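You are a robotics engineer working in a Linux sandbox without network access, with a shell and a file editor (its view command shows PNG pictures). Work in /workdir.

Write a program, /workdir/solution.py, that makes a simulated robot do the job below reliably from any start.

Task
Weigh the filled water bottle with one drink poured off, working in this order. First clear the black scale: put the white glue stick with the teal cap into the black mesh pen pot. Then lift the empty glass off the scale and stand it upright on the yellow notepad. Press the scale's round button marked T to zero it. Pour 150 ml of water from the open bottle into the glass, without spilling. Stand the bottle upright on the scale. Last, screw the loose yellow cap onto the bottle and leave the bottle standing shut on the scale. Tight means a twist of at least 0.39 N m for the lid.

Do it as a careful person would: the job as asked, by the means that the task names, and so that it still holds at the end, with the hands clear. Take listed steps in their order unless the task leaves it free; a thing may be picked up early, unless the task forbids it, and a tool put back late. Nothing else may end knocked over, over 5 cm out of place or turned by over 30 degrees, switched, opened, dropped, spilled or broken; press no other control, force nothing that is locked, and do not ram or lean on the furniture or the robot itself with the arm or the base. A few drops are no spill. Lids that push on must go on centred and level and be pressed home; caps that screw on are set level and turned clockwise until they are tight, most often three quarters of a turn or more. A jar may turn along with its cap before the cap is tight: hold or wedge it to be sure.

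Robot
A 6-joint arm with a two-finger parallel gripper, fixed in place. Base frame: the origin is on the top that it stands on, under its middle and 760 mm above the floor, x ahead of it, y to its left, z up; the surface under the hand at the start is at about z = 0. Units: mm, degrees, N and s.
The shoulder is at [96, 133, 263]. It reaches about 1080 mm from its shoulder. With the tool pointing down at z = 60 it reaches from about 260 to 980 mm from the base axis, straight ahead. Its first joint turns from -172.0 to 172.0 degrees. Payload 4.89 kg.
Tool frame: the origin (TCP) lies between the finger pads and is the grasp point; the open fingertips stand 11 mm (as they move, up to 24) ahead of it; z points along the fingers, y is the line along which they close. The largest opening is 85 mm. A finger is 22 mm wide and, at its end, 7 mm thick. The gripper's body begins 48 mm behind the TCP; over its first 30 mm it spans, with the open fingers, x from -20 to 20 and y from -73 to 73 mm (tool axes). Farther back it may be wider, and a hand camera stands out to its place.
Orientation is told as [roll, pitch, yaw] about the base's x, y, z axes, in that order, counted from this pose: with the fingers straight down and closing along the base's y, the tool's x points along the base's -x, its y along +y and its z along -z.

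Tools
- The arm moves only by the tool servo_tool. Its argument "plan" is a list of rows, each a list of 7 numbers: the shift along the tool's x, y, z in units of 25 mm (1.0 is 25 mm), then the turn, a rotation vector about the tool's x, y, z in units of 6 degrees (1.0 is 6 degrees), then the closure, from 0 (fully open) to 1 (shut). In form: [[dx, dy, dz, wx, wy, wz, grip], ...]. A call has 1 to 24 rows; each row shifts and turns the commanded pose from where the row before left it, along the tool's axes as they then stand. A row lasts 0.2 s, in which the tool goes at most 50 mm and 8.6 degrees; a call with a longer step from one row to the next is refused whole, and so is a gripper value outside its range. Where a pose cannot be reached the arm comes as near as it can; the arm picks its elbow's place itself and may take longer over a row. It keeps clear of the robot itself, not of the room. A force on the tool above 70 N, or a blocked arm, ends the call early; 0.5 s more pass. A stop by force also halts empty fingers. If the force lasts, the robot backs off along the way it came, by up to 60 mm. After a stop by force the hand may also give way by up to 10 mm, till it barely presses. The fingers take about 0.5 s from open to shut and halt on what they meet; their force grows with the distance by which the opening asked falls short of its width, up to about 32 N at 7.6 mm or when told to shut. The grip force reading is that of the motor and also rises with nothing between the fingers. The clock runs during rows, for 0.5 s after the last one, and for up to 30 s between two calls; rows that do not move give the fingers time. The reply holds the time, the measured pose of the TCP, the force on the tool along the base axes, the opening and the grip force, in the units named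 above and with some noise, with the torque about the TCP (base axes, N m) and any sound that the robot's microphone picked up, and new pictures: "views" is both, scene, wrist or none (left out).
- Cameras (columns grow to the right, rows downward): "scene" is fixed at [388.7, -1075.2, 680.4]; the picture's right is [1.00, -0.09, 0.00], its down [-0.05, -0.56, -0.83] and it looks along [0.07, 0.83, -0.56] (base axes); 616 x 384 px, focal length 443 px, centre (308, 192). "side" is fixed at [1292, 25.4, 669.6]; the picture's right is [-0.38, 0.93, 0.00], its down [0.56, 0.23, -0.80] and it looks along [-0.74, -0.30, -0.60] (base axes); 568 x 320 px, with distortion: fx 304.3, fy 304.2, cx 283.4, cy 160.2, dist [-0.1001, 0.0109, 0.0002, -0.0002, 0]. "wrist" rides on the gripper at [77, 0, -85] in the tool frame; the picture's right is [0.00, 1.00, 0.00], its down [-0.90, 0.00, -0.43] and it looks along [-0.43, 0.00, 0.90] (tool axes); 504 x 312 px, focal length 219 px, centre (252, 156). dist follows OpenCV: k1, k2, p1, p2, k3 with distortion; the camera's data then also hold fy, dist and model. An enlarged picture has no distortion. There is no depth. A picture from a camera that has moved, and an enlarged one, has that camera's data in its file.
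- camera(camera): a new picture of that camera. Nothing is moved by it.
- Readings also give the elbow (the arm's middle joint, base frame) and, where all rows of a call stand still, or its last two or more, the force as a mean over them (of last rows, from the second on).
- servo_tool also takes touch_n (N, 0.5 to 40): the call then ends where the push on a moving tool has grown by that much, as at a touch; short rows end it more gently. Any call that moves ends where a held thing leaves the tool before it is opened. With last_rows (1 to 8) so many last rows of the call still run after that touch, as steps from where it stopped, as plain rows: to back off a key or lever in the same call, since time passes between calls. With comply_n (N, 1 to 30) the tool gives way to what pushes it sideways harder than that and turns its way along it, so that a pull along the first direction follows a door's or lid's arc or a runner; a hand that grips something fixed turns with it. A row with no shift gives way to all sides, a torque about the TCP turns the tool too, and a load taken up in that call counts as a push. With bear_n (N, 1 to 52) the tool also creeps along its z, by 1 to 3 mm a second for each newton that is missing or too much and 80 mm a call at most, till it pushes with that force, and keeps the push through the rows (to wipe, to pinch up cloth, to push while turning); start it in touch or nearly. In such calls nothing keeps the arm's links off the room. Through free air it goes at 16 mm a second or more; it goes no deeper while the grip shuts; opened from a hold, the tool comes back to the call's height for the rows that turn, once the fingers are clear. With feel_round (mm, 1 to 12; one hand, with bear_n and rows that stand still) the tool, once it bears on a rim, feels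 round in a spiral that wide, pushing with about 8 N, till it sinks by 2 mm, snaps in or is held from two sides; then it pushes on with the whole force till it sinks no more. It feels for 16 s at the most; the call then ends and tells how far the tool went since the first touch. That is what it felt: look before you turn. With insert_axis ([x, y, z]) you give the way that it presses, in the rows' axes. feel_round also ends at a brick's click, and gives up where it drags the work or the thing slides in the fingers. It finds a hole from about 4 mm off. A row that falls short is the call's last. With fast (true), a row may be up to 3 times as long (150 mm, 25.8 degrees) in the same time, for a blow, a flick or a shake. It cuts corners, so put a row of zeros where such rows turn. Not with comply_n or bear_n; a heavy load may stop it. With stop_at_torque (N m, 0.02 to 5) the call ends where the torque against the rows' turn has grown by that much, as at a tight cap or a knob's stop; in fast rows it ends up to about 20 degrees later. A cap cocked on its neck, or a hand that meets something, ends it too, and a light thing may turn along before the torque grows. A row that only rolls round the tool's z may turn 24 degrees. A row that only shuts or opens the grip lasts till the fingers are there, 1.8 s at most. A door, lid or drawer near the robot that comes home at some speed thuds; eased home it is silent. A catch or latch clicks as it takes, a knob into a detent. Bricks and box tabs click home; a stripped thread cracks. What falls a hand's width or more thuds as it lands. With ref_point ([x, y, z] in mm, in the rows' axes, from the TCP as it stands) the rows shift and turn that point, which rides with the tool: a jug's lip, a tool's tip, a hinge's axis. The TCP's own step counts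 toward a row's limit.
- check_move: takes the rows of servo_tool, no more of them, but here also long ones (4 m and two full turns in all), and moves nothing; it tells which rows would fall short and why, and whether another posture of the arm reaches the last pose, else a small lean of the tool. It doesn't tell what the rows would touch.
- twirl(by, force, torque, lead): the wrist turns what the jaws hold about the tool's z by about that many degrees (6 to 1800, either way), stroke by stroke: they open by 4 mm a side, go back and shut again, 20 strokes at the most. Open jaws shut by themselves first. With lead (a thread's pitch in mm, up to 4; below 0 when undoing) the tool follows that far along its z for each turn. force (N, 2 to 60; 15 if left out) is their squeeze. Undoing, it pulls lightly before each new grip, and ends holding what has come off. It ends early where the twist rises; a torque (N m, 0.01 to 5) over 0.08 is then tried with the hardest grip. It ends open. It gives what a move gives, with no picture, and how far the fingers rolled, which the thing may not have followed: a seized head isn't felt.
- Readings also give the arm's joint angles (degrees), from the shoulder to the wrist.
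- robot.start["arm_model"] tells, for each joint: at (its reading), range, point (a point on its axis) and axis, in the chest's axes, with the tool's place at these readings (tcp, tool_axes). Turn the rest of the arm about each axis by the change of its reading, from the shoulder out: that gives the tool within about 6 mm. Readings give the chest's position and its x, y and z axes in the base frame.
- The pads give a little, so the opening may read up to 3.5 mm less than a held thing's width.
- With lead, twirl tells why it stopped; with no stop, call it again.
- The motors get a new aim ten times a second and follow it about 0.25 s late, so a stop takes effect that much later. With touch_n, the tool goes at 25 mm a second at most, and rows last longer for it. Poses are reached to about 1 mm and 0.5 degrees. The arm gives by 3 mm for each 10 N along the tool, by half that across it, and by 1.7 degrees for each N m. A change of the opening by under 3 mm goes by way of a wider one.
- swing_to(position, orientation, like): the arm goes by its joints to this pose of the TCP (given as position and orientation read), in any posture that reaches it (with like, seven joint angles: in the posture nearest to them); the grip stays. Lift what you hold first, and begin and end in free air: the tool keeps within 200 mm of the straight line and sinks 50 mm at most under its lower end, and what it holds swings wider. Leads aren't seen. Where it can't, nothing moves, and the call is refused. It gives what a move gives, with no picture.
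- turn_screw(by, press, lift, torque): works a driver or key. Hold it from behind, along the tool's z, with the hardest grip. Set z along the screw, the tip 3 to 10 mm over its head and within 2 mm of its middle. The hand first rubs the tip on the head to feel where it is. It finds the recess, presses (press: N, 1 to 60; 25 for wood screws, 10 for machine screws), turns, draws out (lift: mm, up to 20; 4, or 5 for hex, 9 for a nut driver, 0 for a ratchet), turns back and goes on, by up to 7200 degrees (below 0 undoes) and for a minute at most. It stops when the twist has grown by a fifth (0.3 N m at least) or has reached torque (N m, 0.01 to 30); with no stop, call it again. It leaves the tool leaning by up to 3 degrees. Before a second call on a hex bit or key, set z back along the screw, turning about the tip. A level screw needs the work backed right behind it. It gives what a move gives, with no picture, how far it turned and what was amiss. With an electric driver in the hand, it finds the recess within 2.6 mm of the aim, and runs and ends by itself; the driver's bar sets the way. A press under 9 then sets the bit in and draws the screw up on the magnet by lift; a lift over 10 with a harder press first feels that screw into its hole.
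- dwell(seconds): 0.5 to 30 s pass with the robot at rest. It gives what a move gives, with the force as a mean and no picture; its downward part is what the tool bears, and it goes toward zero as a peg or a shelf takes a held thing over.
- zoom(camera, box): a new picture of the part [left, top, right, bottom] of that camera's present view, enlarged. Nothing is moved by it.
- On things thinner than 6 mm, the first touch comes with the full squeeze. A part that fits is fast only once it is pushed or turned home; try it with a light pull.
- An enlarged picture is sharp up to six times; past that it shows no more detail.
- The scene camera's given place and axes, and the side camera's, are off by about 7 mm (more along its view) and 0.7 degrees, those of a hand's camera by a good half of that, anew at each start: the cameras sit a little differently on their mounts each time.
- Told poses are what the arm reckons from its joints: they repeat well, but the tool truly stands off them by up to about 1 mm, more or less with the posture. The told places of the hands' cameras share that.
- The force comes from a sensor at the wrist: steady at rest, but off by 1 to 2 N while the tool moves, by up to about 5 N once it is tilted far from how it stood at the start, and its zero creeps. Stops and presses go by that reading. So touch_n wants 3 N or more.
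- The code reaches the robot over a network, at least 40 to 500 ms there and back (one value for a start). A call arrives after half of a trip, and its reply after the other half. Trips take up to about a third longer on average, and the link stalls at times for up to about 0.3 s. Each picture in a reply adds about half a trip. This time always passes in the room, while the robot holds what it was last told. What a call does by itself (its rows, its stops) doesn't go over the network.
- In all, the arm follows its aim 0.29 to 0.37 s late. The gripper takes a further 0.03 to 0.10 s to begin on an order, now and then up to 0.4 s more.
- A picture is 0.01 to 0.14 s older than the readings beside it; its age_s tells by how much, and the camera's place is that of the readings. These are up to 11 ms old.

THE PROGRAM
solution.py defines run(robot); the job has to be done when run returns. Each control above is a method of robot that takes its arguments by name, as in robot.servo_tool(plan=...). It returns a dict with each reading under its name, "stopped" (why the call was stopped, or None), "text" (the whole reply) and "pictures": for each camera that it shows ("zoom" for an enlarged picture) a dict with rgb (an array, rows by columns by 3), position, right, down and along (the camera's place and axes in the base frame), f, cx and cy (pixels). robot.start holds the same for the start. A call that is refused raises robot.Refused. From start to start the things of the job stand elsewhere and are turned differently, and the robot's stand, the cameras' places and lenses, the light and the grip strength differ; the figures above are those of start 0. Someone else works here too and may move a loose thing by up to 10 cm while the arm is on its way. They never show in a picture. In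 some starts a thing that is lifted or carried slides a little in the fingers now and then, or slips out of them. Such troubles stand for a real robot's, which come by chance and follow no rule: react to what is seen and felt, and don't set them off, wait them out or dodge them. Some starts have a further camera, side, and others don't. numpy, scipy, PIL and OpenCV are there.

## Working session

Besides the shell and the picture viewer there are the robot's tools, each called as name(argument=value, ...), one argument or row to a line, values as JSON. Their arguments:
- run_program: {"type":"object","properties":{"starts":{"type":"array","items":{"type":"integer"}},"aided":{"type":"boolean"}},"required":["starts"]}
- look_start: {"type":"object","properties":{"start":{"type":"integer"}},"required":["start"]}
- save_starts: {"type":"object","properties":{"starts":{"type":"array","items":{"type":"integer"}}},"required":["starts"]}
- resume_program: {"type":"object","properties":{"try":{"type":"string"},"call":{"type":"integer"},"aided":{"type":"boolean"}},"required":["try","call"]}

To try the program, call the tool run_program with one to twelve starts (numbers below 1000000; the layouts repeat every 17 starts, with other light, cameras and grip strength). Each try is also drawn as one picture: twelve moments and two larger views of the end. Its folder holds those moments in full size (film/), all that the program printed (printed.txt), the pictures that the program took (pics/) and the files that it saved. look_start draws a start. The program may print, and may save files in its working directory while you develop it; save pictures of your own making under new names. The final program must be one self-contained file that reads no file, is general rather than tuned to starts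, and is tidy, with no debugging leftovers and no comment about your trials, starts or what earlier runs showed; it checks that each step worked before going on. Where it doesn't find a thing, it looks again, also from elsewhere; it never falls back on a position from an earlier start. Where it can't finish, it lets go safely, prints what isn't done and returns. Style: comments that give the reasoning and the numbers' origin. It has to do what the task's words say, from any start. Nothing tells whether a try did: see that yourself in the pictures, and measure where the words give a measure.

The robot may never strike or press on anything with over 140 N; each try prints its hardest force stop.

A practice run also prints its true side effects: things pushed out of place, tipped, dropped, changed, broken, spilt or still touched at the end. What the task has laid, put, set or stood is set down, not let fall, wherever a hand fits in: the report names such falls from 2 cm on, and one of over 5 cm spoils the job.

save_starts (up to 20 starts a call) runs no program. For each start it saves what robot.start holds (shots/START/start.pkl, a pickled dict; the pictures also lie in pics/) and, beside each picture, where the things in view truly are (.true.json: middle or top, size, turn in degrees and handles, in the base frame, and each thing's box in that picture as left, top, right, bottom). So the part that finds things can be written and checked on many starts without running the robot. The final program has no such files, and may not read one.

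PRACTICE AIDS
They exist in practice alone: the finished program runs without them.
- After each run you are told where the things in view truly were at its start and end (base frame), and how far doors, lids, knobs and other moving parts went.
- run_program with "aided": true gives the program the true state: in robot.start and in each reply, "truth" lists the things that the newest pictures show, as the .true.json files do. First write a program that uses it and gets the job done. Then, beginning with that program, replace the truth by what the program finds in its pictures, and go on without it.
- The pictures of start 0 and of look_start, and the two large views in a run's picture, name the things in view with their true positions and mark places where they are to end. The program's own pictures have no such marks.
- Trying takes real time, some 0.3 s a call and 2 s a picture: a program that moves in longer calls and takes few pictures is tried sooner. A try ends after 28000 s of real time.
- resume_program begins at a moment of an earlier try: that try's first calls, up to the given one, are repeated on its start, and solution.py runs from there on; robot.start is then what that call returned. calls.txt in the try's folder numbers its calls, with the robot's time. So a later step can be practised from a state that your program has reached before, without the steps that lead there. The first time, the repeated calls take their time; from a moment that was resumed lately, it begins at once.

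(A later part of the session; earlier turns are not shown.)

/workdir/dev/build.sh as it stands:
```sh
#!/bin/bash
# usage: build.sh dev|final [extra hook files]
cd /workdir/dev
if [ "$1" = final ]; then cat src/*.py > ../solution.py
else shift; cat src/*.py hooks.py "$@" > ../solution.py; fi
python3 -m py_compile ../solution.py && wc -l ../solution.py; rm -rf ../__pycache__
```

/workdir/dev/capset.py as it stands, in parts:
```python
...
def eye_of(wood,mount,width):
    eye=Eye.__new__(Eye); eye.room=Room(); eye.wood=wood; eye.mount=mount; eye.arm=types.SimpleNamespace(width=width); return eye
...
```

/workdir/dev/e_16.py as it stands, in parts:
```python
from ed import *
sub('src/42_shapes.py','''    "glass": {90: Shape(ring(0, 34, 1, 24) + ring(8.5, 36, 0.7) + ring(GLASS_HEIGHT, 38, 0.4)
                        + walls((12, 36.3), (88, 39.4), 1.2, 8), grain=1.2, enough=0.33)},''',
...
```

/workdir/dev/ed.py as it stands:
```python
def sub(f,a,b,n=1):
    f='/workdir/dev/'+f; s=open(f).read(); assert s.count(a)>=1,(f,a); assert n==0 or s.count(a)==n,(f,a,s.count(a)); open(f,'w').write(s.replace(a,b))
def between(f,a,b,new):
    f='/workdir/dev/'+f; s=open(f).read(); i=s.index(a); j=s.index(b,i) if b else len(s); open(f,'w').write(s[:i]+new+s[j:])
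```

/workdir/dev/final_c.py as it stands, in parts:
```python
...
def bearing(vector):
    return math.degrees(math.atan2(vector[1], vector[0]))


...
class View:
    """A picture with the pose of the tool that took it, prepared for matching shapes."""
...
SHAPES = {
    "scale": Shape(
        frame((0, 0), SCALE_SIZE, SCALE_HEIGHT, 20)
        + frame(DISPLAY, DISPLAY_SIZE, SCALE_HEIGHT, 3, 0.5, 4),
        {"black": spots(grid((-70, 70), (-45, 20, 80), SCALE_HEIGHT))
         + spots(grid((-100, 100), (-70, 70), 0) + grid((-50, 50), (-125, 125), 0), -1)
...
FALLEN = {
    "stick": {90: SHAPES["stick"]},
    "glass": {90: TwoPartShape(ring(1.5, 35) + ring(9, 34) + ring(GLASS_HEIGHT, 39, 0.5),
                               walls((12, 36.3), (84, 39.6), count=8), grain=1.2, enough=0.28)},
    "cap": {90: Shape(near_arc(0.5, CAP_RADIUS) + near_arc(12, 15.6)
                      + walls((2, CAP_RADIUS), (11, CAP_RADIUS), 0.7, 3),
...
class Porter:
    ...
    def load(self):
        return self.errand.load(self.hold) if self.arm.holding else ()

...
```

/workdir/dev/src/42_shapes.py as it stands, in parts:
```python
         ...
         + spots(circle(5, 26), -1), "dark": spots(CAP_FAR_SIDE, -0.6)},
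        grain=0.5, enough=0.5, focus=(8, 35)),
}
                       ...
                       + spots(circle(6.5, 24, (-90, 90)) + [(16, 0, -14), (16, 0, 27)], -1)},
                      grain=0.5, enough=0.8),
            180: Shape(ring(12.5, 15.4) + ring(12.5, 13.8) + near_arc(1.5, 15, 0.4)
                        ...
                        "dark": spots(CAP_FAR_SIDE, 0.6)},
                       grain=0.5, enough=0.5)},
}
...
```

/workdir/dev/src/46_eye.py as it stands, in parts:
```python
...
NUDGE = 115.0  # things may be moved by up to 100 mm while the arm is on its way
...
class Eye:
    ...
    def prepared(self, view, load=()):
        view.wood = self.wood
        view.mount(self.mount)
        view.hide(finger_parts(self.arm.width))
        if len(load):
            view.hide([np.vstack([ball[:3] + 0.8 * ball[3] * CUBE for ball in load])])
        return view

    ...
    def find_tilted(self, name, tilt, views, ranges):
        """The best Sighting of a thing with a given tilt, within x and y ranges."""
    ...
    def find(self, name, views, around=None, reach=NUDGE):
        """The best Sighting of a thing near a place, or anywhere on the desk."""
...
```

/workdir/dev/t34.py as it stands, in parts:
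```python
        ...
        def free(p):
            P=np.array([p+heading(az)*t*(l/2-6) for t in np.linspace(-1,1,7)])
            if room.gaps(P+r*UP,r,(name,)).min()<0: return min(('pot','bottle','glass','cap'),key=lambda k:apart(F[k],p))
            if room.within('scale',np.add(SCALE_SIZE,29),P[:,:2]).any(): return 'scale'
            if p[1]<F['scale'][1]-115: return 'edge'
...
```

View /workdir/v/m.png

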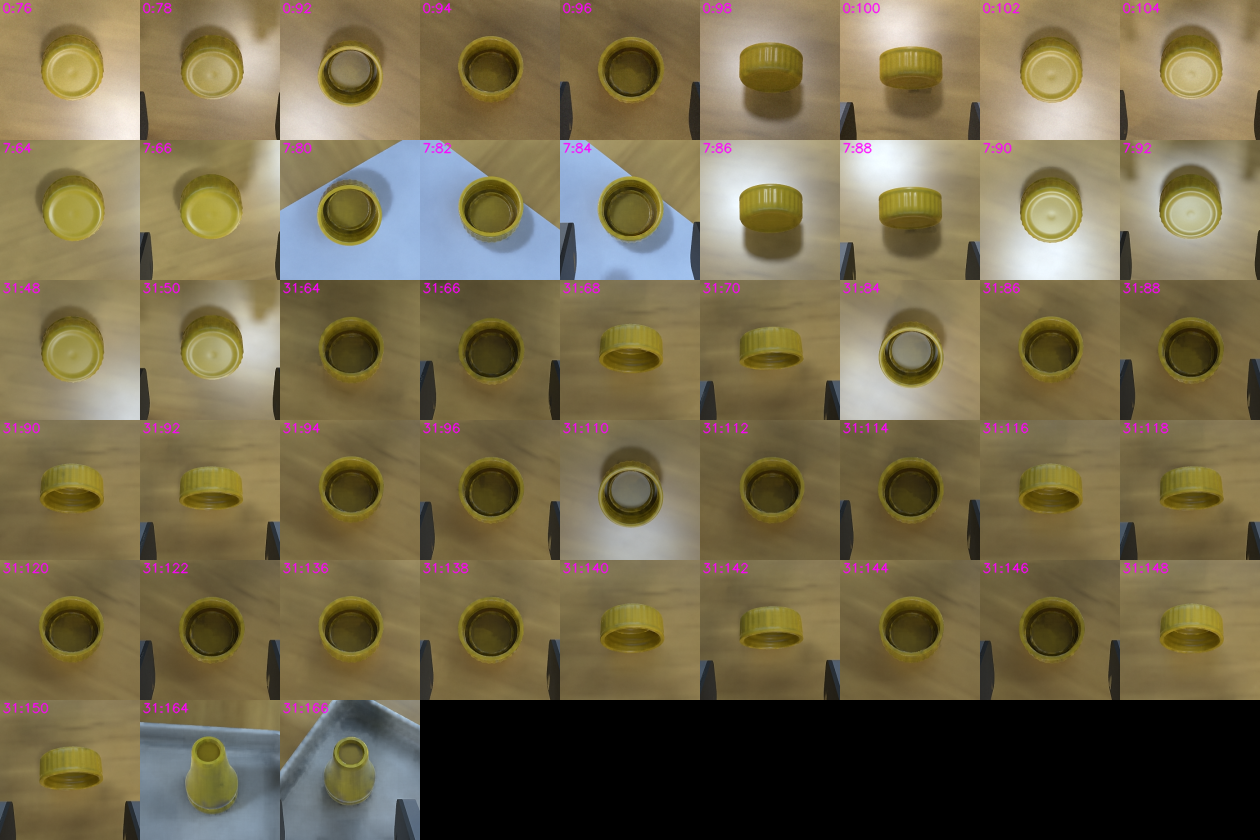

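```bash
cd /workdir/dev; cat > c1.py <<'EOF'
from capset import *
checks,rounds=pickle.load(open('capset.pkl','rb'))
LAB={}
for l,ids in dict(U='247:163 247:166 247:740 247:743 0:76 0:78 0:102 0:104 7:64 7:66 7:90 7:92 31:48 31:50',
  Ec='247:232 247:313 247:324 247:447 247:457 247:538 247:549 247:629 247:640 247:720 247:723 0:98 0:100 7:86 7:88',
  Xc='247:319 247:329 247:452 247:463 247:544 247:554 247:635 247:645', Xo='247:237',
  Eo='247:242 247:245 247:403 247:406 247:495 247:498 247:586 247:589 247:677 247:680 31:68 31:70 31:90 31:92 31:116 31:118 31:140 31:142 31:148 31:150',
  S='31:164 31:166').items():
    for i in ids.split(): LAB[i]=l
def setup(c):
    eye=eye_of(c['wood'],c['mount'],c['width']); eye.room.upset.add('cap'); eye.room.feet.update(c['feet']); eye.room.turns.update(c['turns'])
    return eye,[eye.prepared(View(*p)) for p in c['pics']]
def centre(v):
    h,w=v.free.shape; ray=v.axes@np.r_[(np.array([w/2,h/2])-v.middle)/v.f,1]
    return v.position+ray*(10-v.position[2])/ray[2]
def label(c): return c.get('label') or LAB.get(c['id'],'D')
if __name__=='__main__':
  seen={}
  for c in sorted(checks,key=label):
    l=label(c); seen[l]=seen.get(l,0)+1
    if l in('U','D') and seen[l]%4: continue
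    eye,views=setup(c); p=centre(views[1]); out=[]
    toward=bearing(views[1].position-p)
    for vs in (views[:1],views):
        o=[]
        for tilt,known in ((0,None),(180,None),(90,toward),(90,toward+180)):
            eye.room.turns['cap']=known
            s=eye.find_tilted('cap',tilt,vs,[(x-8,x+8) for x in p[:2]]); sh=FALLEN['cap'][tilt] if tilt else SHAPES['cap']
            o.append('%.2f(%.2f)'%(s.belief,s.belief*sh.enough))
        out.append(' '.join(o))
    print(l.ljust(2),c['id'].ljust(8),' | '.join(out),flush=True)
EOF
time python3 c1.py
```

```text
D  247:287  1.27(0.64) 1.60(0.80) 0.64(0.51) 0.66(0.53) | 1.42(0.71) 1.82(0.91) 0.68(0.54) 0.71(0.56)
D  247:427  1.27(0.64) 1.54(0.77) 0.63(0.51) 0.59(0.47) | 1.34(0.67) 1.79(0.90) 0.68(0.54) 0.69(0.55)
D  247:522  1.27(0.64) 1.42(0.71) 0.61(0.49) 0.64(0.51) | 1.30(0.65) 1.62(0.81) 0.73(0.59) 0.67(0.54)
D  247:695  1.30(0.65) 1.57(0.79) 0.64(0.51) 0.66(0.53) | 1.40(0.70) 1.79(0.90) 0.71(0.56) 0.72(0.57)
D  0:94     1.15(0.57) 1.46(0.73) 0.61(0.49) 0.63(0.50) | 1.34(0.67) 1.70(0.85) 0.67(0.53) 0.69(0.55)
D  7:84     1.11(0.55) 1.41(0.71) 0.65(0.52) 0.63(0.50) | 1.33(0.67) 1.63(0.81) 0.74(0.59) 0.67(0.54)
D  31:86    1.20(0.60) 1.58(0.79) 0.63(0.51) 0.65(0.52) | 1.34(0.67) 1.81(0.90) 0.71(0.57) 0.69(0.55)
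D  31:110   1.25(0.63) 1.40(0.70) 0.48(0.38) 0.51(0.41) | 1.36(0.68) 1.79(0.90) 0.56(0.44) 0.58(0.47)
D  31:122   1.15(0.57) 1.46(0.73) 0.63(0.50) 0.63(0.51) | 1.27(0.64) 1.65(0.83) 0.67(0.53) 0.67(0.53)
D  31:146   1.11(0.55) 1.45(0.73) 0.64(0.52) 0.64(0.51) | 1.28(0.64) 1.63(0.82) 0.67(0.54) 0.67(0.54)
Ec 247:232  1.25(0.63) 0.69(0.34) 1.08(0.87) 1.04(0.83) | 1.24(0.62) 0.64(0.32) 1.21(0.97) 1.16(0.93)
Ec 247:313  1.23(0.62) 0.70(0.35) 1.10(0.88) 1.06(0.85) | 1.24(0.62) 0.69(0.34) 1.18(0.94) 1.12(0.89)
Ec 247:324  1.24(0.62) 0.69(0.34) 1.12(0.90) 1.08(0.87) | 1.23(0.62) 0.67(0.34) 1.20(0.96) 1.16(0.93)
Ec 247:447  1.24(0.62) 0.70(0.35) 1.11(0.89) 1.08(0.86) | 1.24(0.62) 0.69(0.34) 1.20(0.96) 1.15(0.92)
Ec 247:457  1.19(0.60) 0.70(0.35) 1.08(0.87) 1.04(0.84) | 1.23(0.61) 0.68(0.34) 1.18(0.95) 1.13(0.91)
Ec 247:538  1.27(0.64) 0.72(0.36) 1.13(0.90) 1.09(0.87) | 1.29(0.65) 0.70(0.35) 1.18(0.95) 1.14(0.92)
Ec 247:549  1.26(0.63) 0.71(0.36) 1.10(0.88) 1.06(0.85) | 1.25(0.63) 0.69(0.35) 1.18(0.95) 1.14(0.92)
Ec 247:629  1.23(0.61) 0.74(0.37) 1.10(0.88) 1.06(0.85) | 1.25(0.63) 0.69(0.35) 1.16(0.93) 1.10(0.88)
Ec 247:640  1.22(0.61) 0.71(0.36) 1.11(0.89) 1.07(0.85) | 1.22(0.61) 0.68(0.34) 1.18(0.94) 1.14(0.91)
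Ec 247:720  1.18(0.59) 0.66(0.33) 1.10(0.88) 1.06(0.85) | 1.20(0.60) 0.66(0.33) 1.20(0.96) 1.15(0.92)
Ec 247:723  0.96(0.48) 0.36(0.18) 1.07(0.85) 1.03(0.82) | 0.96(0.48) 0.36(0.18) 1.19(0.95) 1.15(0.92)
Ec 0:98     1.39(0.70) 0.85(0.42) 1.14(0.91) 1.09(0.87) | 1.33(0.67) 0.73(0.37) 1.25(1.00) 1.19(0.95)
Ec 0:100    1.09(0.54) 0.45(0.22) 1.11(0.89) 1.12(0.90) | 1.04(0.52) 0.36(0.18) 1.21(0.97) 1.25(1.00)
Ec 7:86     1.38(0.69) 0.77(0.38) 1.15(0.92) 1.14(0.91) | 1.30(0.65) 0.69(0.34) 1.27(1.01) 1.25(1.00)
Ec 7:88     1.10(0.55) 0.47(0.24) 1.10(0.88) 1.09(0.87) | 1.07(0.54) 0.30(0.15) 1.20(0.96) 1.22(0.97)
Eo 247:242  1.12(0.56) 0.63(0.32) 1.15(0.92) 1.13(0.90) | 1.21(0.60) 0.63(0.32) 1.32(1.06) 1.32(1.05)
Eo 247:245  0.93(0.47) 0.37(0.19) 1.18(0.94) 1.17(0.94) | 0.98(0.49) 0.41(0.20) 1.32(1.06) 1.30(1.04)
Eo 247:403  1.31(0.65) 0.78(0.39) 1.24(0.99) 1.22(0.98) | 1.34(0.67) 0.74(0.37) 1.38(1.10) 1.36(1.09)
Eo 247:406  0.93(0.46) 0.35(0.17) 1.14(0.91) 1.12(0.90) | 1.02(0.51) 0.33(0.16) 1.29(1.03) 1.27(1.01)
Eo 247:495  1.29(0.65) 0.73(0.36) 1.22(0.98) 1.20(0.96) | 1.32(0.66) 0.72(0.36) 1.36(1.08) 1.35(1.08)
Eo 247:498  0.90(0.45) 0.37(0.19) 1.10(0.88) 1.07(0.86) | 1.00(0.50) 0.34(0.17) 1.23(0.99) 1.21(0.97)
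Eo 247:586  1.28(0.64) 0.72(0.36) 1.19(0.95) 1.17(0.93) | 1.32(0.66) 0.72(0.36) 1.35(1.08) 1.34(1.07)
Eo 247:589  0.89(0.45) 0.34(0.17) 1.10(0.88) 1.08(0.87) | 0.98(0.49) 0.32(0.16) 1.26(1.01) 1.24(0.99)
Eo 247:677  1.25(0.63) 0.72(0.36) 1.24(1.00) 1.22(0.98) | 1.28(0.64) 0.70(0.35) 1.39(1.11) 1.38(1.11)
Eo 247:680  0.90(0.45) 0.30(0.15) 1.16(0.93) 1.14(0.91) | 1.00(0.50) 0.31(0.15) 1.31(1.05) 1.28(1.03)
Eo 31:68    1.16(0.58) 0.61(0.31) 1.18(0.94) 1.17(0.94) | 1.21(0.61) 0.58(0.29) 1.29(1.03) 1.28(1.02)
Eo 31:70    0.92(0.46) 0.30(0.15) 1.12(0.90) 1.12(0.89) | 0.96(0.48) 0.33(0.16) 1.26(1.01) 1.24(1.00)
Eo 31:90    1.16(0.58) 0.62(0.31) 1.17(0.93) 1.16(0.93) | 1.23(0.61) 0.57(0.29) 1.27(1.01) 1.25(1.00)
Eo 31:92    0.97(0.48) 0.37(0.19) 1.13(0.90) 1.12(0.89) | 1.00(0.50) 0.32(0.16) 1.27(1.01) 1.25(1.00)
Eo 31:116   1.25(0.62) 0.69(0.34) 1.17(0.93) 1.15(0.92) | 1.30(0.65) 0.63(0.32) 1.27(1.02) 1.26(1.00)
Eo 31:118   0.98(0.49) 0.35(0.17) 1.13(0.91) 1.13(0.91) | 0.98(0.49) 0.33(0.16) 1.26(1.01) 1.25(1.00)
Eo 31:140   1.21(0.60) 0.62(0.31) 1.14(0.91) 1.13(0.91) | 1.24(0.62) 0.60(0.30) 1.25(1.00) 1.24(0.99)
Eo 31:142   0.94(0.47) 0.32(0.16) 1.12(0.90) 1.12(0.90) | 0.96(0.48) 0.32(0.16) 1.26(1.01) 1.24(0.99)
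Eo 31:148   1.19(0.59) 0.64(0.32) 1.15(0.92) 1.14(0.91) | 1.25(0.62) 0.61(0.30) 1.27(1.02) 1.26(1.01)
Eo 31:150   0.97(0.48) 0.35(0.18) 1.16(0.93) 1.17(0.93) | 1.02(0.51) 0.32(0.16) 1.28(1.02) 1.27(1.01)
S  31:164   0.87(0.44) 0.41(0.20) 0.91(0.73) 0.92(0.73) | 0.96(0.48) 0.35(0.17) 0.98(0.79) 0.98(0.78)
S  31:166   0.95(0.47) 0.44(0.22) 0.71(0.57) 0.70(0.56) | 1.03(0.52) 0.42(0.21) 0.80(0.64) 0.79(0.63)
U  247:743  1.86(0.93) 1.12(0.56) 0.69(0.55) 0.69(0.55) | 2.05(1.03) 1.12(0.56) 0.70(0.56) 0.66(0.53)
U  0:104    1.80(0.90) 1.30(0.65) 0.39(0.31) 0.39(0.32) | 1.99(1.00) 1.35(0.68) 0.45(0.36) 0.47(0.38)
U  7:92     1.64(0.82) 1.32(0.66) 0.38(0.30) 0.35(0.28) | 1.90(0.95) 1.36(0.68) 0.39(0.31) 0.43(0.35)
U  112:54   1.67(0.83) 1.04(0.52) 0.69(0.55) 0.67(0.53) | 1.91(0.95) 1.07(0.54) 0.68(0.54) 0.68(0.55)
U  t15:70   1.69(0.84) 1.02(0.51) 0.70(0.56) 0.68(0.54) | 1.95(0.97) 1.06(0.53) 0.71(0.57) 0.70(0.56)
U  t16:54   1.70(0.85) 1.03(0.52) 0.71(0.57) 0.68(0.55) | 1.97(0.98) 1.06(0.53) 0.75(0.60) 0.75(0.60)
U  212:50   1.67(0.84) 0.98(0.49) 0.60(0.48) 0.68(0.54) | 1.91(0.96) 1.06(0.53) 0.70(0.56) 0.64(0.51)
U  214:69   1.79(0.90) 1.09(0.55) 0.68(0.54) 0.66(0.53) | 1.99(1.00) 1.11(0.56) 0.70(0.56) 0.69(0.55)
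U  216:54   1.72(0.86) 1.02(0.51) 0.67(0.54) 0.68(0.54) | 1.97(0.99) 1.10(0.55) 0.69(0.55) 0.69(0.55)
U  218:62   1.76(0.88) 1.11(0.56) 0.69(0.55) 0.68(0.54) | 1.94(0.97) 1.08(0.54) 0.66(0.52) 0.70(0.56)
U  220:50   1.77(0.89) 1.05(0.53) 0.71(0.57) 0.68(0.55) | 2.01(1.01) 1.10(0.55) 0.71(0.57) 0.71(0.57)
U  222:50   1.75(0.88) 1.05(0.52) 0.69(0.56) 0.68(0.54) | 1.96(0.98) 1.10(0.55) 0.65(0.52) 0.67(0.54)
U  224:50   1.80(0.90) 1.08(0.54) 0.66(0.53) 0.65(0.52) | 2.01(1.00) 1.10(0.55) 0.65(0.52) 0.67(0.54)
U  226:50   1.70(0.85) 1.06(0.53) 0.67(0.53) 0.66(0.52) | 1.94(0.97) 1.03(0.52) 0.71(0.56) 0.68(0.54)
Xc 247:319  1.04(0.52) 0.43(0.21) 1.05(0.84) 1.04(0.83) | 1.09(0.55) 0.40(0.20) 1.15(0.92) 1.14(0.91)
Xc 247:329  1.00(0.50) 0.38(0.19) 1.07(0.86) 1.06(0.85) | 1.08(0.54) 0.38(0.19) 1.17(0.93) 1.15(0.92)
Xc 247:452  1.03(0.51) 0.41(0.21) 1.03(0.82) 1.01(0.81) | 1.10(0.55) 0.40(0.20) 1.15(0.92) 1.13(0.91)
Xc 247:463  1.00(0.50) 0.43(0.21) 1.03(0.82) 1.01(0.81) | 1.07(0.53) 0.39(0.20) 1.15(0.92) 1.13(0.91)
Xc 247:544  1.05(0.52) 0.47(0.24) 1.05(0.84) 1.03(0.82) | 1.08(0.54) 0.44(0.22) 1.15(0.92) 1.14(0.91)
Xc 247:554  1.04(0.52) 0.46(0.23) 1.05(0.84) 1.03(0.82) | 1.06(0.53) 0.44(0.22) 1.17(0.94) 1.14(0.92)
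Xc 247:635  0.98(0.49) 0.39(0.20) 1.05(0.84) 1.02(0.82) | 1.03(0.51) 0.38(0.19) 1.17(0.93) 1.14(0.92)
Xc 247:645  1.00(0.50) 0.40(0.20) 1.05(0.84) 1.03(0.82) | 1.04(0.52) 0.40(0.20) 1.18(0.94) 1.16(0.92)
Xo 247:237  0.84(0.42) 0.34(0.17) 1.07(0.86) 1.04(0.84) | 0.97(0.48) 0.38(0.19) 1.24(0.99) 1.21(0.96)
real	0m32.102s
user	0m31.129s
sys	0m0.332s
```

```bash
cd /workdir/dev; cat > c2.py <<'EOF'
from c1 import *
for c in rounds:
    eye,views=setup(c); eye.room.turns['cap']=None
    o=[]
    for tilt in (0,180,90):
        s=eye.find_tilted('cap',tilt,views,[(200,720),(-480,-150)]); sh=FALLEN['cap'][tilt] if tilt else SHAPES['cap']
        o.append('%d: %.2f(%.2f) %s'%(tilt,s.belief,s.belief*sh.enough,s.foot.round().astype(int)))
    print(c['id'].ljust(8),' | '.join(o),flush=True)
EOF
time python3 c2.py; grep -h "stamp\|cap" ../runs/023_start31/log.txt | grep "saw cap" | tail -5
```

```text
247:179  0: 1.76(0.88) [ 374 -311    0] | 180: 1.64(0.82) [ 375 -311    0] | 90: 0.64(0.51) [ 379 -313    0]
247:260  0: 1.78(0.89) [ 407 -306    0] | 180: 1.63(0.81) [ 408 -306    0] | 90: 0.63(0.50) [ 411 -308    0]
247:335  0: 0.95(0.47) [ 386 -302    0] | 180: 0.65(0.32) [ 383 -462    0] | 90: 1.00(0.80) [ 389 -301    0]
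247:378  0: 1.03(0.51) [ 386 -303    0] | 180: 0.68(0.34) [ 530 -225   18] | 90: 1.04(0.83) [ 389 -301    0]
247:468  0: 0.94(0.47) [ 387 -303    0] | 180: 0.65(0.33) [ 567 -462    0] | 90: 1.02(0.81) [ 390 -303    0]
247:559  0: 0.99(0.50) [ 383 -298    0] | 180: 0.65(0.33) [ 521 -462    0] | 90: 1.04(0.83) [ 386 -297    0]
247:650  0: 0.99(0.49) [ 387 -301    0] | 180: 0.64(0.32) [ 386 -462    0] | 90: 1.03(0.82) [ 389 -300    0]
0:41     0: 2.27(1.14) [ 279 -341    0] | 180: 0.73(0.37) [ 581 -275   18] | 90: 0.73(0.58) [ 283 -342    0]
0:80     0: 1.77(0.89) [ 412 -292    0] | 180: 1.61(0.81) [ 413 -292    0] | 90: 0.65(0.52) [ 416 -294    0]
7:68     0: 1.61(0.80) [ 586 -167    0] | 180: 0.73(0.36) [ 672 -450   18] | 90: 0.59(0.47) [ 582 -172    0]
31:52    0: 0.59(0.30) [ 196 -143    0] | 180: 0.67(0.34) [ 533 -406   18] | 90: 0.22(0.17) [ 291 -174    0]
31:72    0: 1.72(0.86) [ 397 -336    0] | 180: 1.62(0.81) [ 398 -336    0] | 90: 0.66(0.53) [ 401 -336    0]
31:98    0: 1.70(0.85) [ 345 -312    0] | 180: 1.69(0.85) [ 345 -313    0] | 90: 0.66(0.53) [ 349 -314    0]
31:124   0: 1.67(0.83) [ 339 -309    0] | 180: 1.76(0.88) [ 340 -310    0] | 90: 0.65(0.52) [ 344 -309    0]
31:152   0: 0.58(0.29) [ 196 -142    0] | 180: 0.67(0.34) [ 533 -406   18] | 90: 0.24(0.20) [ 648 -212   18]
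# saw cap [388.9, -302.5, 0.0] belief 1.68 tilt 90 turn 87.5
# saw cap [388.7, -302.7, 0.0] belief 1.69 tilt 90 turn 90.2
# saw cap [212.4, 65.3, 0.0] belief 1.09 tilt 90 turn 4.71
# saw cap [209.0, 57.7, 0.0] belief 1.31 tilt 90 turn -57.32
# saw cap [213.8, 60.8, 0.0] belief 1.07 tilt 90 turn -141.89
real	1m36.480s
user	1m32.676s
sys	0m0.528s
```

```bash
cd /workdir/runs; grep -H "saw cap" 0[234][0-9]_*/log.txt | grep -v "tilt 90" | python3 -c "
import sys,re
r=[(float(re.search(r'belief ([\d.]+)',l)[1]),l.strip()[:110]) for l in sys.stdin]
r.sort(); print(len(r)); [print(x[1]) for x in r[:25]]"
```

```text
461
035_start211/log.txt:# saw cap [278.4, -339.1, 0.0] belief 1.39 err [-1.6, 0.9, 0.0]
035_start211/log.txt:# saw cap [278.5, -339.5, 0.0] belief 1.39 err [-1.5, 0.5, 0.0]
035_start211/log.txt:# saw cap [278.4, -339.1, 0.0] belief 1.4 err [-1.6, 0.9, 0.0]
036_start211/log.txt:# saw cap [278.7, -339.6, 0.0] belief 1.41 err [-1.3, 0.4, 0.0]
034_start211/log.txt:# saw cap [278.9, -339.9, 0.0] belief 1.42 err [-1.1, 0.1, 0.0]
036_start211/log.txt:# saw cap [278.6, -339.7, 0.0] belief 1.42 err [-1.4, 0.3, 0.0]
037_start211/log.txt:# saw cap [278.8, -339.6, 0.0] belief 1.42 err [-1.2, 0.4, 0.0]
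038_start7/log.txt:# saw cap [279.0, -340.4, 0.0] belief 1.42 err [-0.9, -0.4, 0.0]
022_start7/log.txt:# saw cap [279.2, -340.0, 0.0] belief 1.43 err [-0.8, 0.0, 0.0]
022_start7/log.txt:# saw cap [279.0, -339.8, 0.0] belief 1.44 err [-1.0, 0.2, 0.0]
038_start7/log.txt:# saw cap [278.8, -340.1, 0.0] belief 1.45 err [-1.2, -0.1, 0.0]
023_start31/log.txt:# saw cap [388.0, -300.8, 0.0] belief 1.56 tilt 180 turn None
023_start31/log.txt:# saw cap [396.4, -335.6, 0.0] belief 1.6 tilt 180 turn None
022_start2/log.txt:# saw cap [230.1, -340.7, 0.0] belief 1.61 err [0.1, -0.7, 0.0]
022_start7/log.txt:# saw cap [585.7, -167.2, 0.0] belief 1.61 err [-0.3, -0.2, 0.0]
022_start0/log.txt:# saw cap [412.2, -291.4, 0.0] belief 1.62 tilt 180 turn None err [-0.8, 0.6, 0.0]
024_start10/log.txt:# saw cap [229.2, -291.4, 0.0] belief 1.62 err [-0.8, -1.4, 0.0]
030_start2/log.txt:# saw cap [230.1, -340.8, 0.0] belief 1.62 err [0.1, -0.8, 0.0]
022_start2/log.txt:# saw cap [229.9, -340.2, 0.0] belief 1.63 err [-0.1, -0.2, 0.0]
022_start7/log.txt:# saw cap [585.7, -166.8, 0.0] belief 1.63 tilt 180 turn None err [-0.3, 0.2, 0.0]
023_start31/log.txt:# saw cap [387.5, -298.9, 0.0] belief 1.63 tilt 180 turn None
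024_start10/log.txt:# saw cap [229.2, -291.6, 0.0] belief 1.63 err [-0.8, -1.6, 0.0]
027_start112/log.txt:# saw cap [229.6, -290.4, 0.0] belief 1.63 err [-0.5, -0.4, 0.0]
024_start10/log.txt:# saw cap [229.0, -291.7, 0.0] belief 1.64 err [-1.0, -1.7, 0.0]
030_start112/log.txt:# saw cap [229.3, -291.2, 0.0] belief 1.64 err [-0.7, -1.2, 0.0]
```

```bash
cd /workdir/dev; python3 - <<'EOF'
from ed import *
sub('src/42_shapes.py','grain=0.5, enough=0.5, focus=(8, 35)),','grain=0.5, enough=0.57, focus=(8, 35)),')
sub('src/42_shapes.py','grain=0.5, enough=0.8),','grain=0.5, enough=0.7),')
sub('src/42_shapes.py','grain=0.5, enough=0.5)},','grain=0.5, enough=0.57)},')
EOF
cat > c3.py <<'EOF'
from c1 import *
want=dict(U=0,D=180,Ec=90,Eo=90,Xc=90,Xo=90,S=None); worst={}
for c in checks:
    l=label(c); eye,views=setup(c); p=centre(views[1]); eye.room.turns['cap']=None
    guess=eye.find('cap',views[:1],p,NUDGE if l!='U' or 'label' not in c else 8)
    b={t:eye.find_tilted('cap',t,views,[(x-6,x+6) for x in guess.foot[:2]]).belief for t in (0,90,180)}
    if want[l] is None: print(c['id'],b); continue
    right=b.pop(want[l]); w=worst.setdefault(l,[9,9,9,0]); w[0]=min(w[0],right); w[1]=min(w[1],right/max(b.values())); w[2]=min(w[2],guess.belief); w[3]+=1
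print({k:np.round(v,2).tolist() for k,v in worst.items()})
EOF
time python3 c3.py; cat mkresume.py; cat inj.py x8.py x11.py | head -90
```

```text
31:164 {0: np.float64(0.8427258418697782), 90: np.float64(1.1217930335046202), 180: np.float64(0.3380036723456337)}
31:166 {0: np.float64(0.9064353591063066), 90: np.float64(0.9185797824670019), 180: np.float64(0.371334066893593)}
{'U': [1.67, 1.34, 1.44, 58.0], 'D': [1.37, 1.18, 1.18, 40.0], 'Ec': [1.32, 1.19, 1.22, 15.0], 'Xo': [1.41, 1.66, 1.22, 1.0], 'Eo': [1.41, 1.27, 1.25, 20.0], 'Xc': [1.31, 1.36, 1.17, 8.0]}
"""usage: mkresume.py RUN CALL  -> prints a hook that rebuilds the job's state at that call"""
import pickle,sys,numpy as np
run,call=sys.argv[1],int(sys.argv[2])
S=pickle.load(open(f'/workdir/runs/{run}/shots.pkl','rb'))
s=[s for s in S if s['call']<=call and s['wood'] is not None][-1]
L=lambda a: np.round(np.asarray(a,float),5).tolist()
C=np.unique(np.round(np.load(f'/workdir/runs/{run}/clutter.npy')/20),axis=0)*20
print(f'''
def dev_job(robot):
    robot.start = {{**robot.start, 'pictures': {{'wrist': dict(right=[1,0,0], down=[0,1,0], along=[0,0,1], position=np.zeros(3))}}}}
    job = Job(robot); room = job.room
    job.eye.mount = np.array({L(s['mount'][0])}), np.array({L(s['mount'][1])}); job.eye.wood = np.float32({L(s['wood'])})
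    room.feet = {{k: np.array(v) for k, v in { {k:L(v) for k,v in s['feet'].items()} }.items()}}
    room.turns = { {k:(None if k not in ('scale','pad') else float(v)) for k,v in s['turns'].items()} }
    room.tilts = {{k: 0 for k in SHAPES}}; room.spares = np.linspace(at_height(room.feet['cap'],0), room.feet['scale'], 8)[:4]
    job.wanted = list(room.feet); room.clutter = cKDTree({C.astype(int).tolist()})
    return job
''')
# injected drops, for practising the recoveries
import random as _random
_PLAN, _rng = {}, _random.Random()
def _travel(self, pose, flipped=False, inner=Porter.travel):
    arm = self.arm
    if not _PLAN:
        _rng.seed(round(self.eye.mount[0][0] * 1e6) + round(float(arm.robot.start['pictures']['scene']['position'][0]) * 100) + _SEED)
        _PLAN.update(_DROPS)
    if arm.holding and _PLAN.get(self.errand.name, 0) > 0 and self.errand in (STICK, GLASS, CAP):
        name = self.errand.name; _PLAN[name] -= 1
        gap, path = best_route(self.room, arm.pose, pose, flipped, arm.width, self.load, (name,))
        k = int(len(path[0]) * _rng.uniform(0.3, 0.95))
        self.drive((path[0][:k], path[1][:k]), speed=150, spin=25)
        if name != 'glass':
            arm.move((arm.pose[0], turn(heading(_rng.uniform(0, 360)), _rng.uniform(5, 20)) @ arm.pose[1]))
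        else:
            for _ in range(40):
                to = (arm.pose[0] - 25 * UP, turn(heading(_rng.uniform(0, 360)), _rng.uniform(35, 50)) @ arm.pose[1])
                if self.room.clearance(straight(arm.pose, to), False, 85, self.load, (name,)).min() > 10:
                    arm.move(to); break
        NOTE('INJECT', name, arm.pose[0])
        arm.robot.servo_tool(plan=[[0, 0, 0, 0, 0, 0, max(0, 1 - (arm.width + 14) / 85.5)]])
        arm.robot.dwell(seconds=1)
        arm.set_opening(0) if name == 'glass' else arm.robot.servo_tool(plan=[[0, 0, 0, 0, 0, 0, arm.grip]]); arm.force()
    inner(self, pose, flipped)
Porter.travel = _travel
# lays the glass on its side at a random place, for practising the recovery
import random as _random
_LAID, _rng = [], _random.Random()
def _travel8(self, pose, flipped=False, inner=Porter.travel):
    arm, room = self.arm, self.room
    if arm.holding and self.errand is GLASS and not _LAID:
        _LAID.append(1)
        _rng.seed(round(float(arm.robot.start['pictures']['scene']['position'][0]) * 100) + 1)
        for _ in range(1500):
            foot = np.array([_rng.uniform(380, 950), _rng.uniform(-400, -200), 0]); az = _rng.uniform(-180, 180)
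            if room.within('scale', np.add(SCALE_SIZE, 110), foot[None, :2])[0]: continue
            up = grasp_at(foot + (GLASS_HEIGHT + 35) * UP, self.hold, az)
            T = turn(heading(az + 90), _rng.choice((-58, 58)))
            to = (foot + 35 * UP + T @ (up[0] - foot - 35 * UP), T @ up[1])
            to = shifted(to, (room.ground('stick', foot[None, :2], 0)[0] + 3) * UP)
            above = shifted(up, 30 * UP); path = through(above, shifted(to, 30 * UP), to)
            out = straight(to, shifted(to, 90 * UP))
            if min(room.clearance(p, False, 85, self.load, ('glass',)).min() for p in (path, out)) > 15 and best_route(room, arm.pose, above, False, 85, self.load, ('glass',))[0] > 15:
                inner(self, above); self.drive(path, speed=80, spin=25)
                NOTE('INJECT', foot, az)
                arm.robot.servo_tool(plan=[[0, 0, 0, 0, 0, 0, 0]]); arm.robot.dwell(seconds=1.5)
                arm.holding = False; arm.grip = 0; self.drive(out, speed=80); arm.holding = True
                arm.set_opening(0)
    inner(self, pose, flipped)
Porter.travel = _travel8
def _stop(self): raise SystemExit
def _quit(self):
    NOTE('QUIT'); raise Trouble('quit')
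_att = Job.attempt
Job.attempt = lambda self, step: step.__name__ in ('stow_stick', 'move_glass') and _att(self, step)
# lays the stick against the scale's edge, for practising the recovery
import random as _random
def dev_lay(self):
    arm, room = self.arm, self.room
    rng = _random.Random(round(float(arm.robot.start['pictures']['scene']['position'][0]) * 100))
    sides = [((-109, rng.uniform(-40, 40)), 0), ((rng.uniform(-25, 25), 133), -90)]
    rng.shuffle(sides)
    for place, to in sides:
        foot = room.on_scale(place, 0)
        def lay(room, hold, azimuth):
            if abs(wrap(azimuth - to)) == 90:
                down = lying_grasp('stick', foot + 1 * UP, azimuth, hold)
                down = shifted(down, 0 * UP)
                yield Visit(straight(shifted(down, 60 * UP), shifted(down, 25 * UP)), straight(shifted(down, 25 * UP), shifted(down, 80 * UP)), azimuth, down)
        e = STICK._replace(holds=[Hold(55, 2, 20, 0, t) for t in (False, True)], stages=[STICK.stages[0], Stage('spare', lay, 30.0)])
        keep = ERRANDS['stick']; ERRANDS['stick'] = ([e], keep[1])
        try:
            if not plan_errand(room, e, e.holds): continue
            self.grasp('stick'); visit = self.arrive('stick', 1, look=False)
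        finally: ERRANDS['stick'] = keep
        self.drive(visit.inward, speed=60); self.feel_down(visit.rest); self.let_go(29)
        arm.move(shifted(arm.pose, 18 * UP), speed=30); arm.move(shifted(arm.pose, 16 * heading(to)), speed=15, touch_n=3); arm.set_opening(45)
        arm.move(shifted(arm.pose, 80 * UP), speed=60)
        NOTE('INJECT', foot, to); room.upset.add('stick'); room.feet['stick'], room.turns['stick'] = foot, None
        self.errand = None
        self.look_round(); return
_stow = Job.stow_stick; _LAID = []
def stow_stick(self):
    if not _LAID: _LAID.append(1); dev_lay(self)
    _stow(self)
Job.stow_stick = stow_stick
_att = Job.attempt
Job.attempt = lambda self, step: step.__name__ in ('stow_stick',) and _att(self, step)
ATTEMPTS = 3
real	1m16.059s
user	1m12.139s
sys	0m1.068s
```

```bash
cd /workdir/dev; cat > cfg_.py <<'EOF'
_SEED, _DROPS = 5, dict(cap=2)
EOF
./build.sh dev cfg_.py inj.py; cat summ.py
```

```text
2123 ../solution.py
import sys,re,numpy as np
for d in sys.argv[1:]:
    L=open(d.rstrip('/')+'/log.txt').read().split('\n'); print('==',d)
    last=''; errs=[]; bel={}
    for i,l in enumerate(L):
        if re.match(r'\d+ [\d.]+ ',l): last=l
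        m=re.match(r'# saw (\w+) .* belief ([\d.]+)(?: tilt \d+ turn \S+)?(?: err \[(.*)\])?',l)
        if m:
            bel[m[1]]=min(bel.get(m[1],9),float(m[2]))
            if m[3]:
                e=np.hypot(*[float(x) for x in m[3].split(',')][:2])
                if e>4.5: print('   ',l[:100],'after',last[:9])
        m=re.match(r'#   moved (.*?) (\[.*?\]) -> (\[.*?\]) tilt (\d+)',l)
        if m and (np.linalg.norm(np.subtract(eval(m[2]),eval(m[3])))>7 or int(m[4])>2): print('   ',l[4:120],'| after',last[:50])
        if re.search('TROUBLE|CRASH|leant|blocked|thud|crack|held thing|feel_round|# weak',l): print('  ',l[:260])
    H=[re.search(r'held (.*?) (\[.*\]) tilt (\d+)',l) for l in L]; seen={}
    for m in H:
        if m:
            v=np.array(eval(m[2]))
            if m[1] in seen and np.linalg.norm(v-seen[m[1]])>2.5: print('    slid',m[1],seen[m[1]],'->',v,'tilt',m[3])
            seen[m[1]]=v
    print('   touch',*[l.split()[-1] for l in L if l.startswith('# touch')],'| hand',*[l[10:] .replace(' ','/') for l in L if l.startswith('# in hand')],'| belief',*['%s %.2f'%(k[:3],v) for k,v in bel.items()])
    tw=[re.search(r' F (\S+) M \S+,(\S+) w',l) for l in L if ' sv  2 p' in l]
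    print('   twist',*[m[2] for m in tw if float(m[1].split(',')[2])>30],'| dw',*[l.split(' F ')[1].split()[0].split(',')[2] for l in L if 'dw seconds=1 ' in l][::1],'|',last[:10])
```

run_program(
  starts=[247,0,16,4],
  aided=true,
)

```text
start 247: the program ran to its end; ended at 836 s after 407 calls; force stops 0; side effects: glue stick on the floor; picture: runs/044_start247/film.png
truly, at the start (base frame, mm): glue stick middle [646.0, -350.0, 67.0], turned 53.0 degrees; empty pen pot middle [1051.0, -310.0, 49.0], turned 160.0 degrees; tumbler middle [562.0, -259.0, 64.0], turned -137.0 degrees; small notepad middle [825.0, -85.0, 4.0], turned 3.0 degrees; kitchen scale tare button middle [655.0, -401.0, 19.0], slid to -0.0 (shut 0.0, open 2.0); water bottle middle [437.0, -253.0, 107.0], turned -139.0 degrees; kitchen scale pan top [600.0, -297.0, 18.0], turned 0.0 degrees; lid middle [230.0, -290.0, 7.0], turned 0.0 degrees; well done stamp middle [410.0, -140.0, 35.0], turned 14.0 degrees; kitchen scale middle [600.0, -315.0, 9.0], turned 0.0 degrees; lid of the green ink pad middle [300.0, -115.0, 10.0], turned -3.0 degrees
truly, at the end (base frame, mm): glue stick middle [1390.0, -1665.0, -747.0], turned -172.0 degrees; empty pen pot middle [1057.0, -308.0, 49.0], turned 161.0 degrees; tumbler middle [562.0, -259.0, 64.0], turned -137.0 degrees; small notepad middle [825.0, -85.0, 4.0], turned 3.0 degrees; kitchen scale tare button middle [655.0, -401.0, 19.0], slid to -0.0 (shut 0.0, open 2.0); water bottle middle [437.0, -253.0, 107.0], turned -139.0 degrees; kitchen scale pan top [600.0, -297.0, 18.0], turned 0.0 degrees; well done stamp middle [410.0, -140.0, 35.0], turned 14.0 degrees; thank you stamp middle [415.0, -70.0,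 35.0], turned -27.0 degrees
truly, parts that move: kitchen scale tare button slides from 0 (shut) to 2 (open) mm: -0 at the start, -0 to -0 on the way, -0 at the end; spray bottle trigger turns from 0 (shut) to 20 (open) degrees: -0 at the start, -0 to -0 on the way, -0 at the end
Trouble: what was held has left the fingers
Trouble: not to be found: stick
Trouble: not to be found: stick
Trouble: not to be found: stick
Trouble: not to be found: stick
Trouble: not to be found: stick
Trouble: not to be found: stick
Trouble: not to be found: stick
Trouble: not to be found: stick
Trouble: not to be found: stick
Not done: the glue stick into the pen pot; the glass onto the notepad; zeroing the scale; pouring 150 ml; the bottle onto the scale; screwing the cap tight

start 0: the program ran to its end; ended at 521 s after 297 calls; force stops 0; side effects: water bottle/cap was dropped, not set down; picture: runs/044_start0/film.png
truly, at the start (base frame, mm): glue stick middle [608.0, -277.0, 67.0], turned 17.0 degrees; empty pen pot middle [916.0, -439.0, 49.0], turned -174.0 degrees; tumbler middle [679.0, -415.0, 64.0], turned -112.0 degrees; small notepad middle [880.0, -228.0, 4.0], turned 179.0 degrees; kitchen scale tare button middle [705.0, -451.0, 19.0], slid to -0.0 (shut 0.0, open 2.0); water bottle middle [192.0, -394.0, 107.0], turned 92.0 degrees; kitchen scale pan top [650.0, -347.0, 18.0], turned 0.0 degrees; purple flower stamp middle [421.0, -8.0, 26.0], turned 75.0 degrees; blue moon stamp middle [369.0, 8.0, 26.0], turned 50.0 degrees; orange sun stamp middle [317.0, -8.0, 26.0], turned 25.0 degrees; thank you stamp middle [465.0, -120.0, 35.0], turned -27.0 degrees; stamp tray middle [370.0, 0.0, 9.0], turned 0.0 degrees; yellow star stamp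 middle [265.0, 8.0, 26.0], turned 0.0 degrees
truly, at the end (base frame, mm): glue stick middle [915.0, -438.0, 53.0], turned 27.0 degrees; empty pen pot middle [916.0, -439.0, 49.0], turned -174.0 degrees; tumbler middle [882.0, -218.0, 54.0], turned -92.0 degrees; small notepad middle [880.0, -228.0, 4.0], turned 179.0 degrees; kitchen scale tare button middle [705.0, -451.0, 19.0], slid to -0.0 (shut 0.0, open 2.0); water bottle middle [650.0, -349.0, 125.0], turned 11.0 degrees; kitchen scale pan top [650.0, -347.0, 18.0], turned 0.0 degrees; lid middle [650.0, -349.0, 228.0], turned 165.0 degrees; kitchen scale middle [650.0, -365.0, 9.0], turned 0.0 degrees; well done stamp middle [460.0, -190.0, 35.0], turned 14.0 degrees
truly, parts that move: kitchen scale tare button slides from 0 (shut) to 2 (open) mm: -0 at the start, -0 to 1.5 on the way, -0 at the end; spray bottle trigger turns from 0 (shut) to 20 (open) degrees: -0 at the start, -0 to -0 on the way, -0 at the end; desk lamp switch slides from 0 (shut) to 2 (open) mm: -0 at the start, -0 to -0 on the way, -0 at the end
Trouble: what was held has left the fingers
Trouble: what was held has left the fingers
All done.

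start 16: the program ran to its end; ended at 1219 s after 560 calls; force stops 0; side effects: water bottle/cap on the floor; water bottle/cap was dropped, not set down; picture: runs/044_start16/film.png
truly, at the start (base frame, mm): glue stick middle [666.0, -319.0, 67.0], turned 97.0 degrees; empty pen pot middle [773.0, -353.0, 49.0], turned 53.0 degrees; tumbler middle [593.0, -412.0, 64.0], turned -73.0 degrees; small notepad middle [825.0, -135.0, 4.0], turned 3.0 degrees; kitchen scale tare button middle [655.0, -451.0, 19.0], slid to -0.0 (shut 0.0, open 2.0); water bottle middle [450.0, -441.0, 107.0], turned -30.0 degrees; kitchen scale pan top [600.0, -347.0, 18.0], turned 0.0 degrees; blank sheet middle [625.0, -85.0, 0.0], its own corners [[520.0, -233.0, 0.0], [730.0, -234.0, 0.0], [730.0, 63.0, 0.0], [520.0, 63.0, 0.0]], 100% lying open; well done stamp middle [410.0, -190.0, 35.0], turned 14.0 degrees; thank you stamp middle [415.0, -120.0, 35.0], turned -27.0 degrees; kitchen scale middle [600.0, -365.0, 9.0], turned 0.0 degrees
truly, at the end (base frame, mm): glue stick middle [773.0, -352.0, 53.0], turned 107.0 degrees; empty pen pot middle [773.0, -353.0, 49.0], turned 53.0 degrees; tumbler middle [825.0, -145.0, 54.0], turned -43.0 degrees; small notepad middle [825.0, -135.0, 4.0], turned 3.0 degrees; kitchen scale tare button middle [655.0, -451.0, 19.0], slid to -0.0 (shut 0.0, open 2.0); water bottle middle [600.0, -348.0, 125.0], turned -19.0 degrees; kitchen scale pan top [600.0, -347.0, 18.0], turned 0.0 degrees; thank you stamp middle [415.0, -120.0, 35.0], turned -27.0 degrees; well done stamp middle [410.0, -190.0, 35.0], turned 14.0 degrees; blank sheet middle [625.0, -85.0, 0.0], its own corners [[520.0, -233.0, 0.0], [730.0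, -234.0, 0.0], [730.0, 63.0, 0.0], [520.0, 63.0, 0.0]], 100% lying open; purple flower stamp middle [371.0, -8.0, 26.0], turned 75.0 degrees
truly, parts that move: kitchen scale tare button slides from 0 (shut) to 2 (open) mm: -0 at the start, -0 to 1.3 on the way, -0 at the end; spray bottle trigger turns from 0 (shut) to 20 (open) degrees: -0 at the start, -0 to -0 on the way, -0 at the end; desk lamp switch slides from 0 (shut) to 2 (open) mm: -0 at the start, -0 to -0 on the way, -0 at the end
Trouble: what was held has left the fingers
Trouble: what was held has left the fingers
Trouble: not to be found: cap
Trouble: not to be found: cap
Trouble: not to be found: cap
Trouble: not to be found: cap
Trouble: not to be found: cap
Trouble: not to be found: cap
Trouble: the arm was stopped: stopped in row 8: the arm was blocked; the commanded pose is now the measured one
Trouble: not to be found: cap
Not done: screwing the cap tight

start 4: the program ran to its end; ended at 1031 s after 459 calls; force stops 0; side effects: water bottle/cap was dropped, not set down; picture: runs/044_start4/film.png
truly, at the start (base frame, mm): glue stick middle [688.0, -345.0, 67.0], turned -126.0 degrees; empty pen pot middle [1069.0, -378.0, 49.0], turned 31.0 degrees; tumbler middle [640.0, -249.0, 64.0], turned 74.0 degrees; small notepad middle [875.0, -85.0, 4.0], turned 3.0 degrees; water bottle middle [166.0, -307.0, 107.0], turned -105.0 degrees; kitchen scale pan top [650.0, -297.0, 18.0], turned 0.0 degrees; purple flower stamp middle [421.0, 42.0, 26.0], turned 75.0 degrees; thank you stamp middle [465.0, -70.0, 35.0], turned -27.0 degrees; blank sheet middle [675.0, -35.0, 0.0], its own corners [[570.0, -183.0, 0.0], [780.0, -184.0, 0.0], [780.0, 113.0, 0.0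], [570.0, 113.0, 0.0]], 100% lying open; pen middle [700.0, 160.0, 5.0], turned 4.0 degrees
truly, at the end (base frame, mm): glue stick middle [1063.0, -377.0, 53.0], turned 154.0 degrees; empty pen pot middle [1069.0, -378.0, 49.0], turned 31.0 degrees; tumbler middle [876.0, -96.0, 54.0], turned 94.0 degrees; small notepad middle [875.0, -85.0, 4.0], turned 3.0 degrees; kitchen scale tare button middle [705.0, -401.0, 19.0], slid to -0.0 (shut 0.0, open 2.0); water bottle middle [650.0, -297.0, 125.0], turned -173.0 degrees; kitchen scale pan top [650.0, -297.0, 18.0], turned 0.0 degrees; lid middle [650.0, -297.0, 228.0], turned 20.0 degrees; kitchen scale middle [650.0, -315.0, 9.0], turned 0.0 degrees; well done stamp middle [460.0, -140.0, 35.0], turned 14.0 degrees
truly, parts that move: kitchen scale tare button slides from 0 (shut) to 2 (open) mm: -0 at the start, -0 to 1.5 on the way, -0 at the end; spray bottle trigger turns from 0 (shut) to 20 (open) degrees: -0 at the start, -0 to -0 on the way, -0 at the end; desk lamp switch slides from 0 (shut) to 2 (open) mm: -0 at the start, -0 to -0 on the way, -0 at the end
Trouble: what was held has left the fingers
Trouble: what was held has left the fingers
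Trouble: what was held has left the fingers
Trouble: what was held has left the fingers
All done.
```

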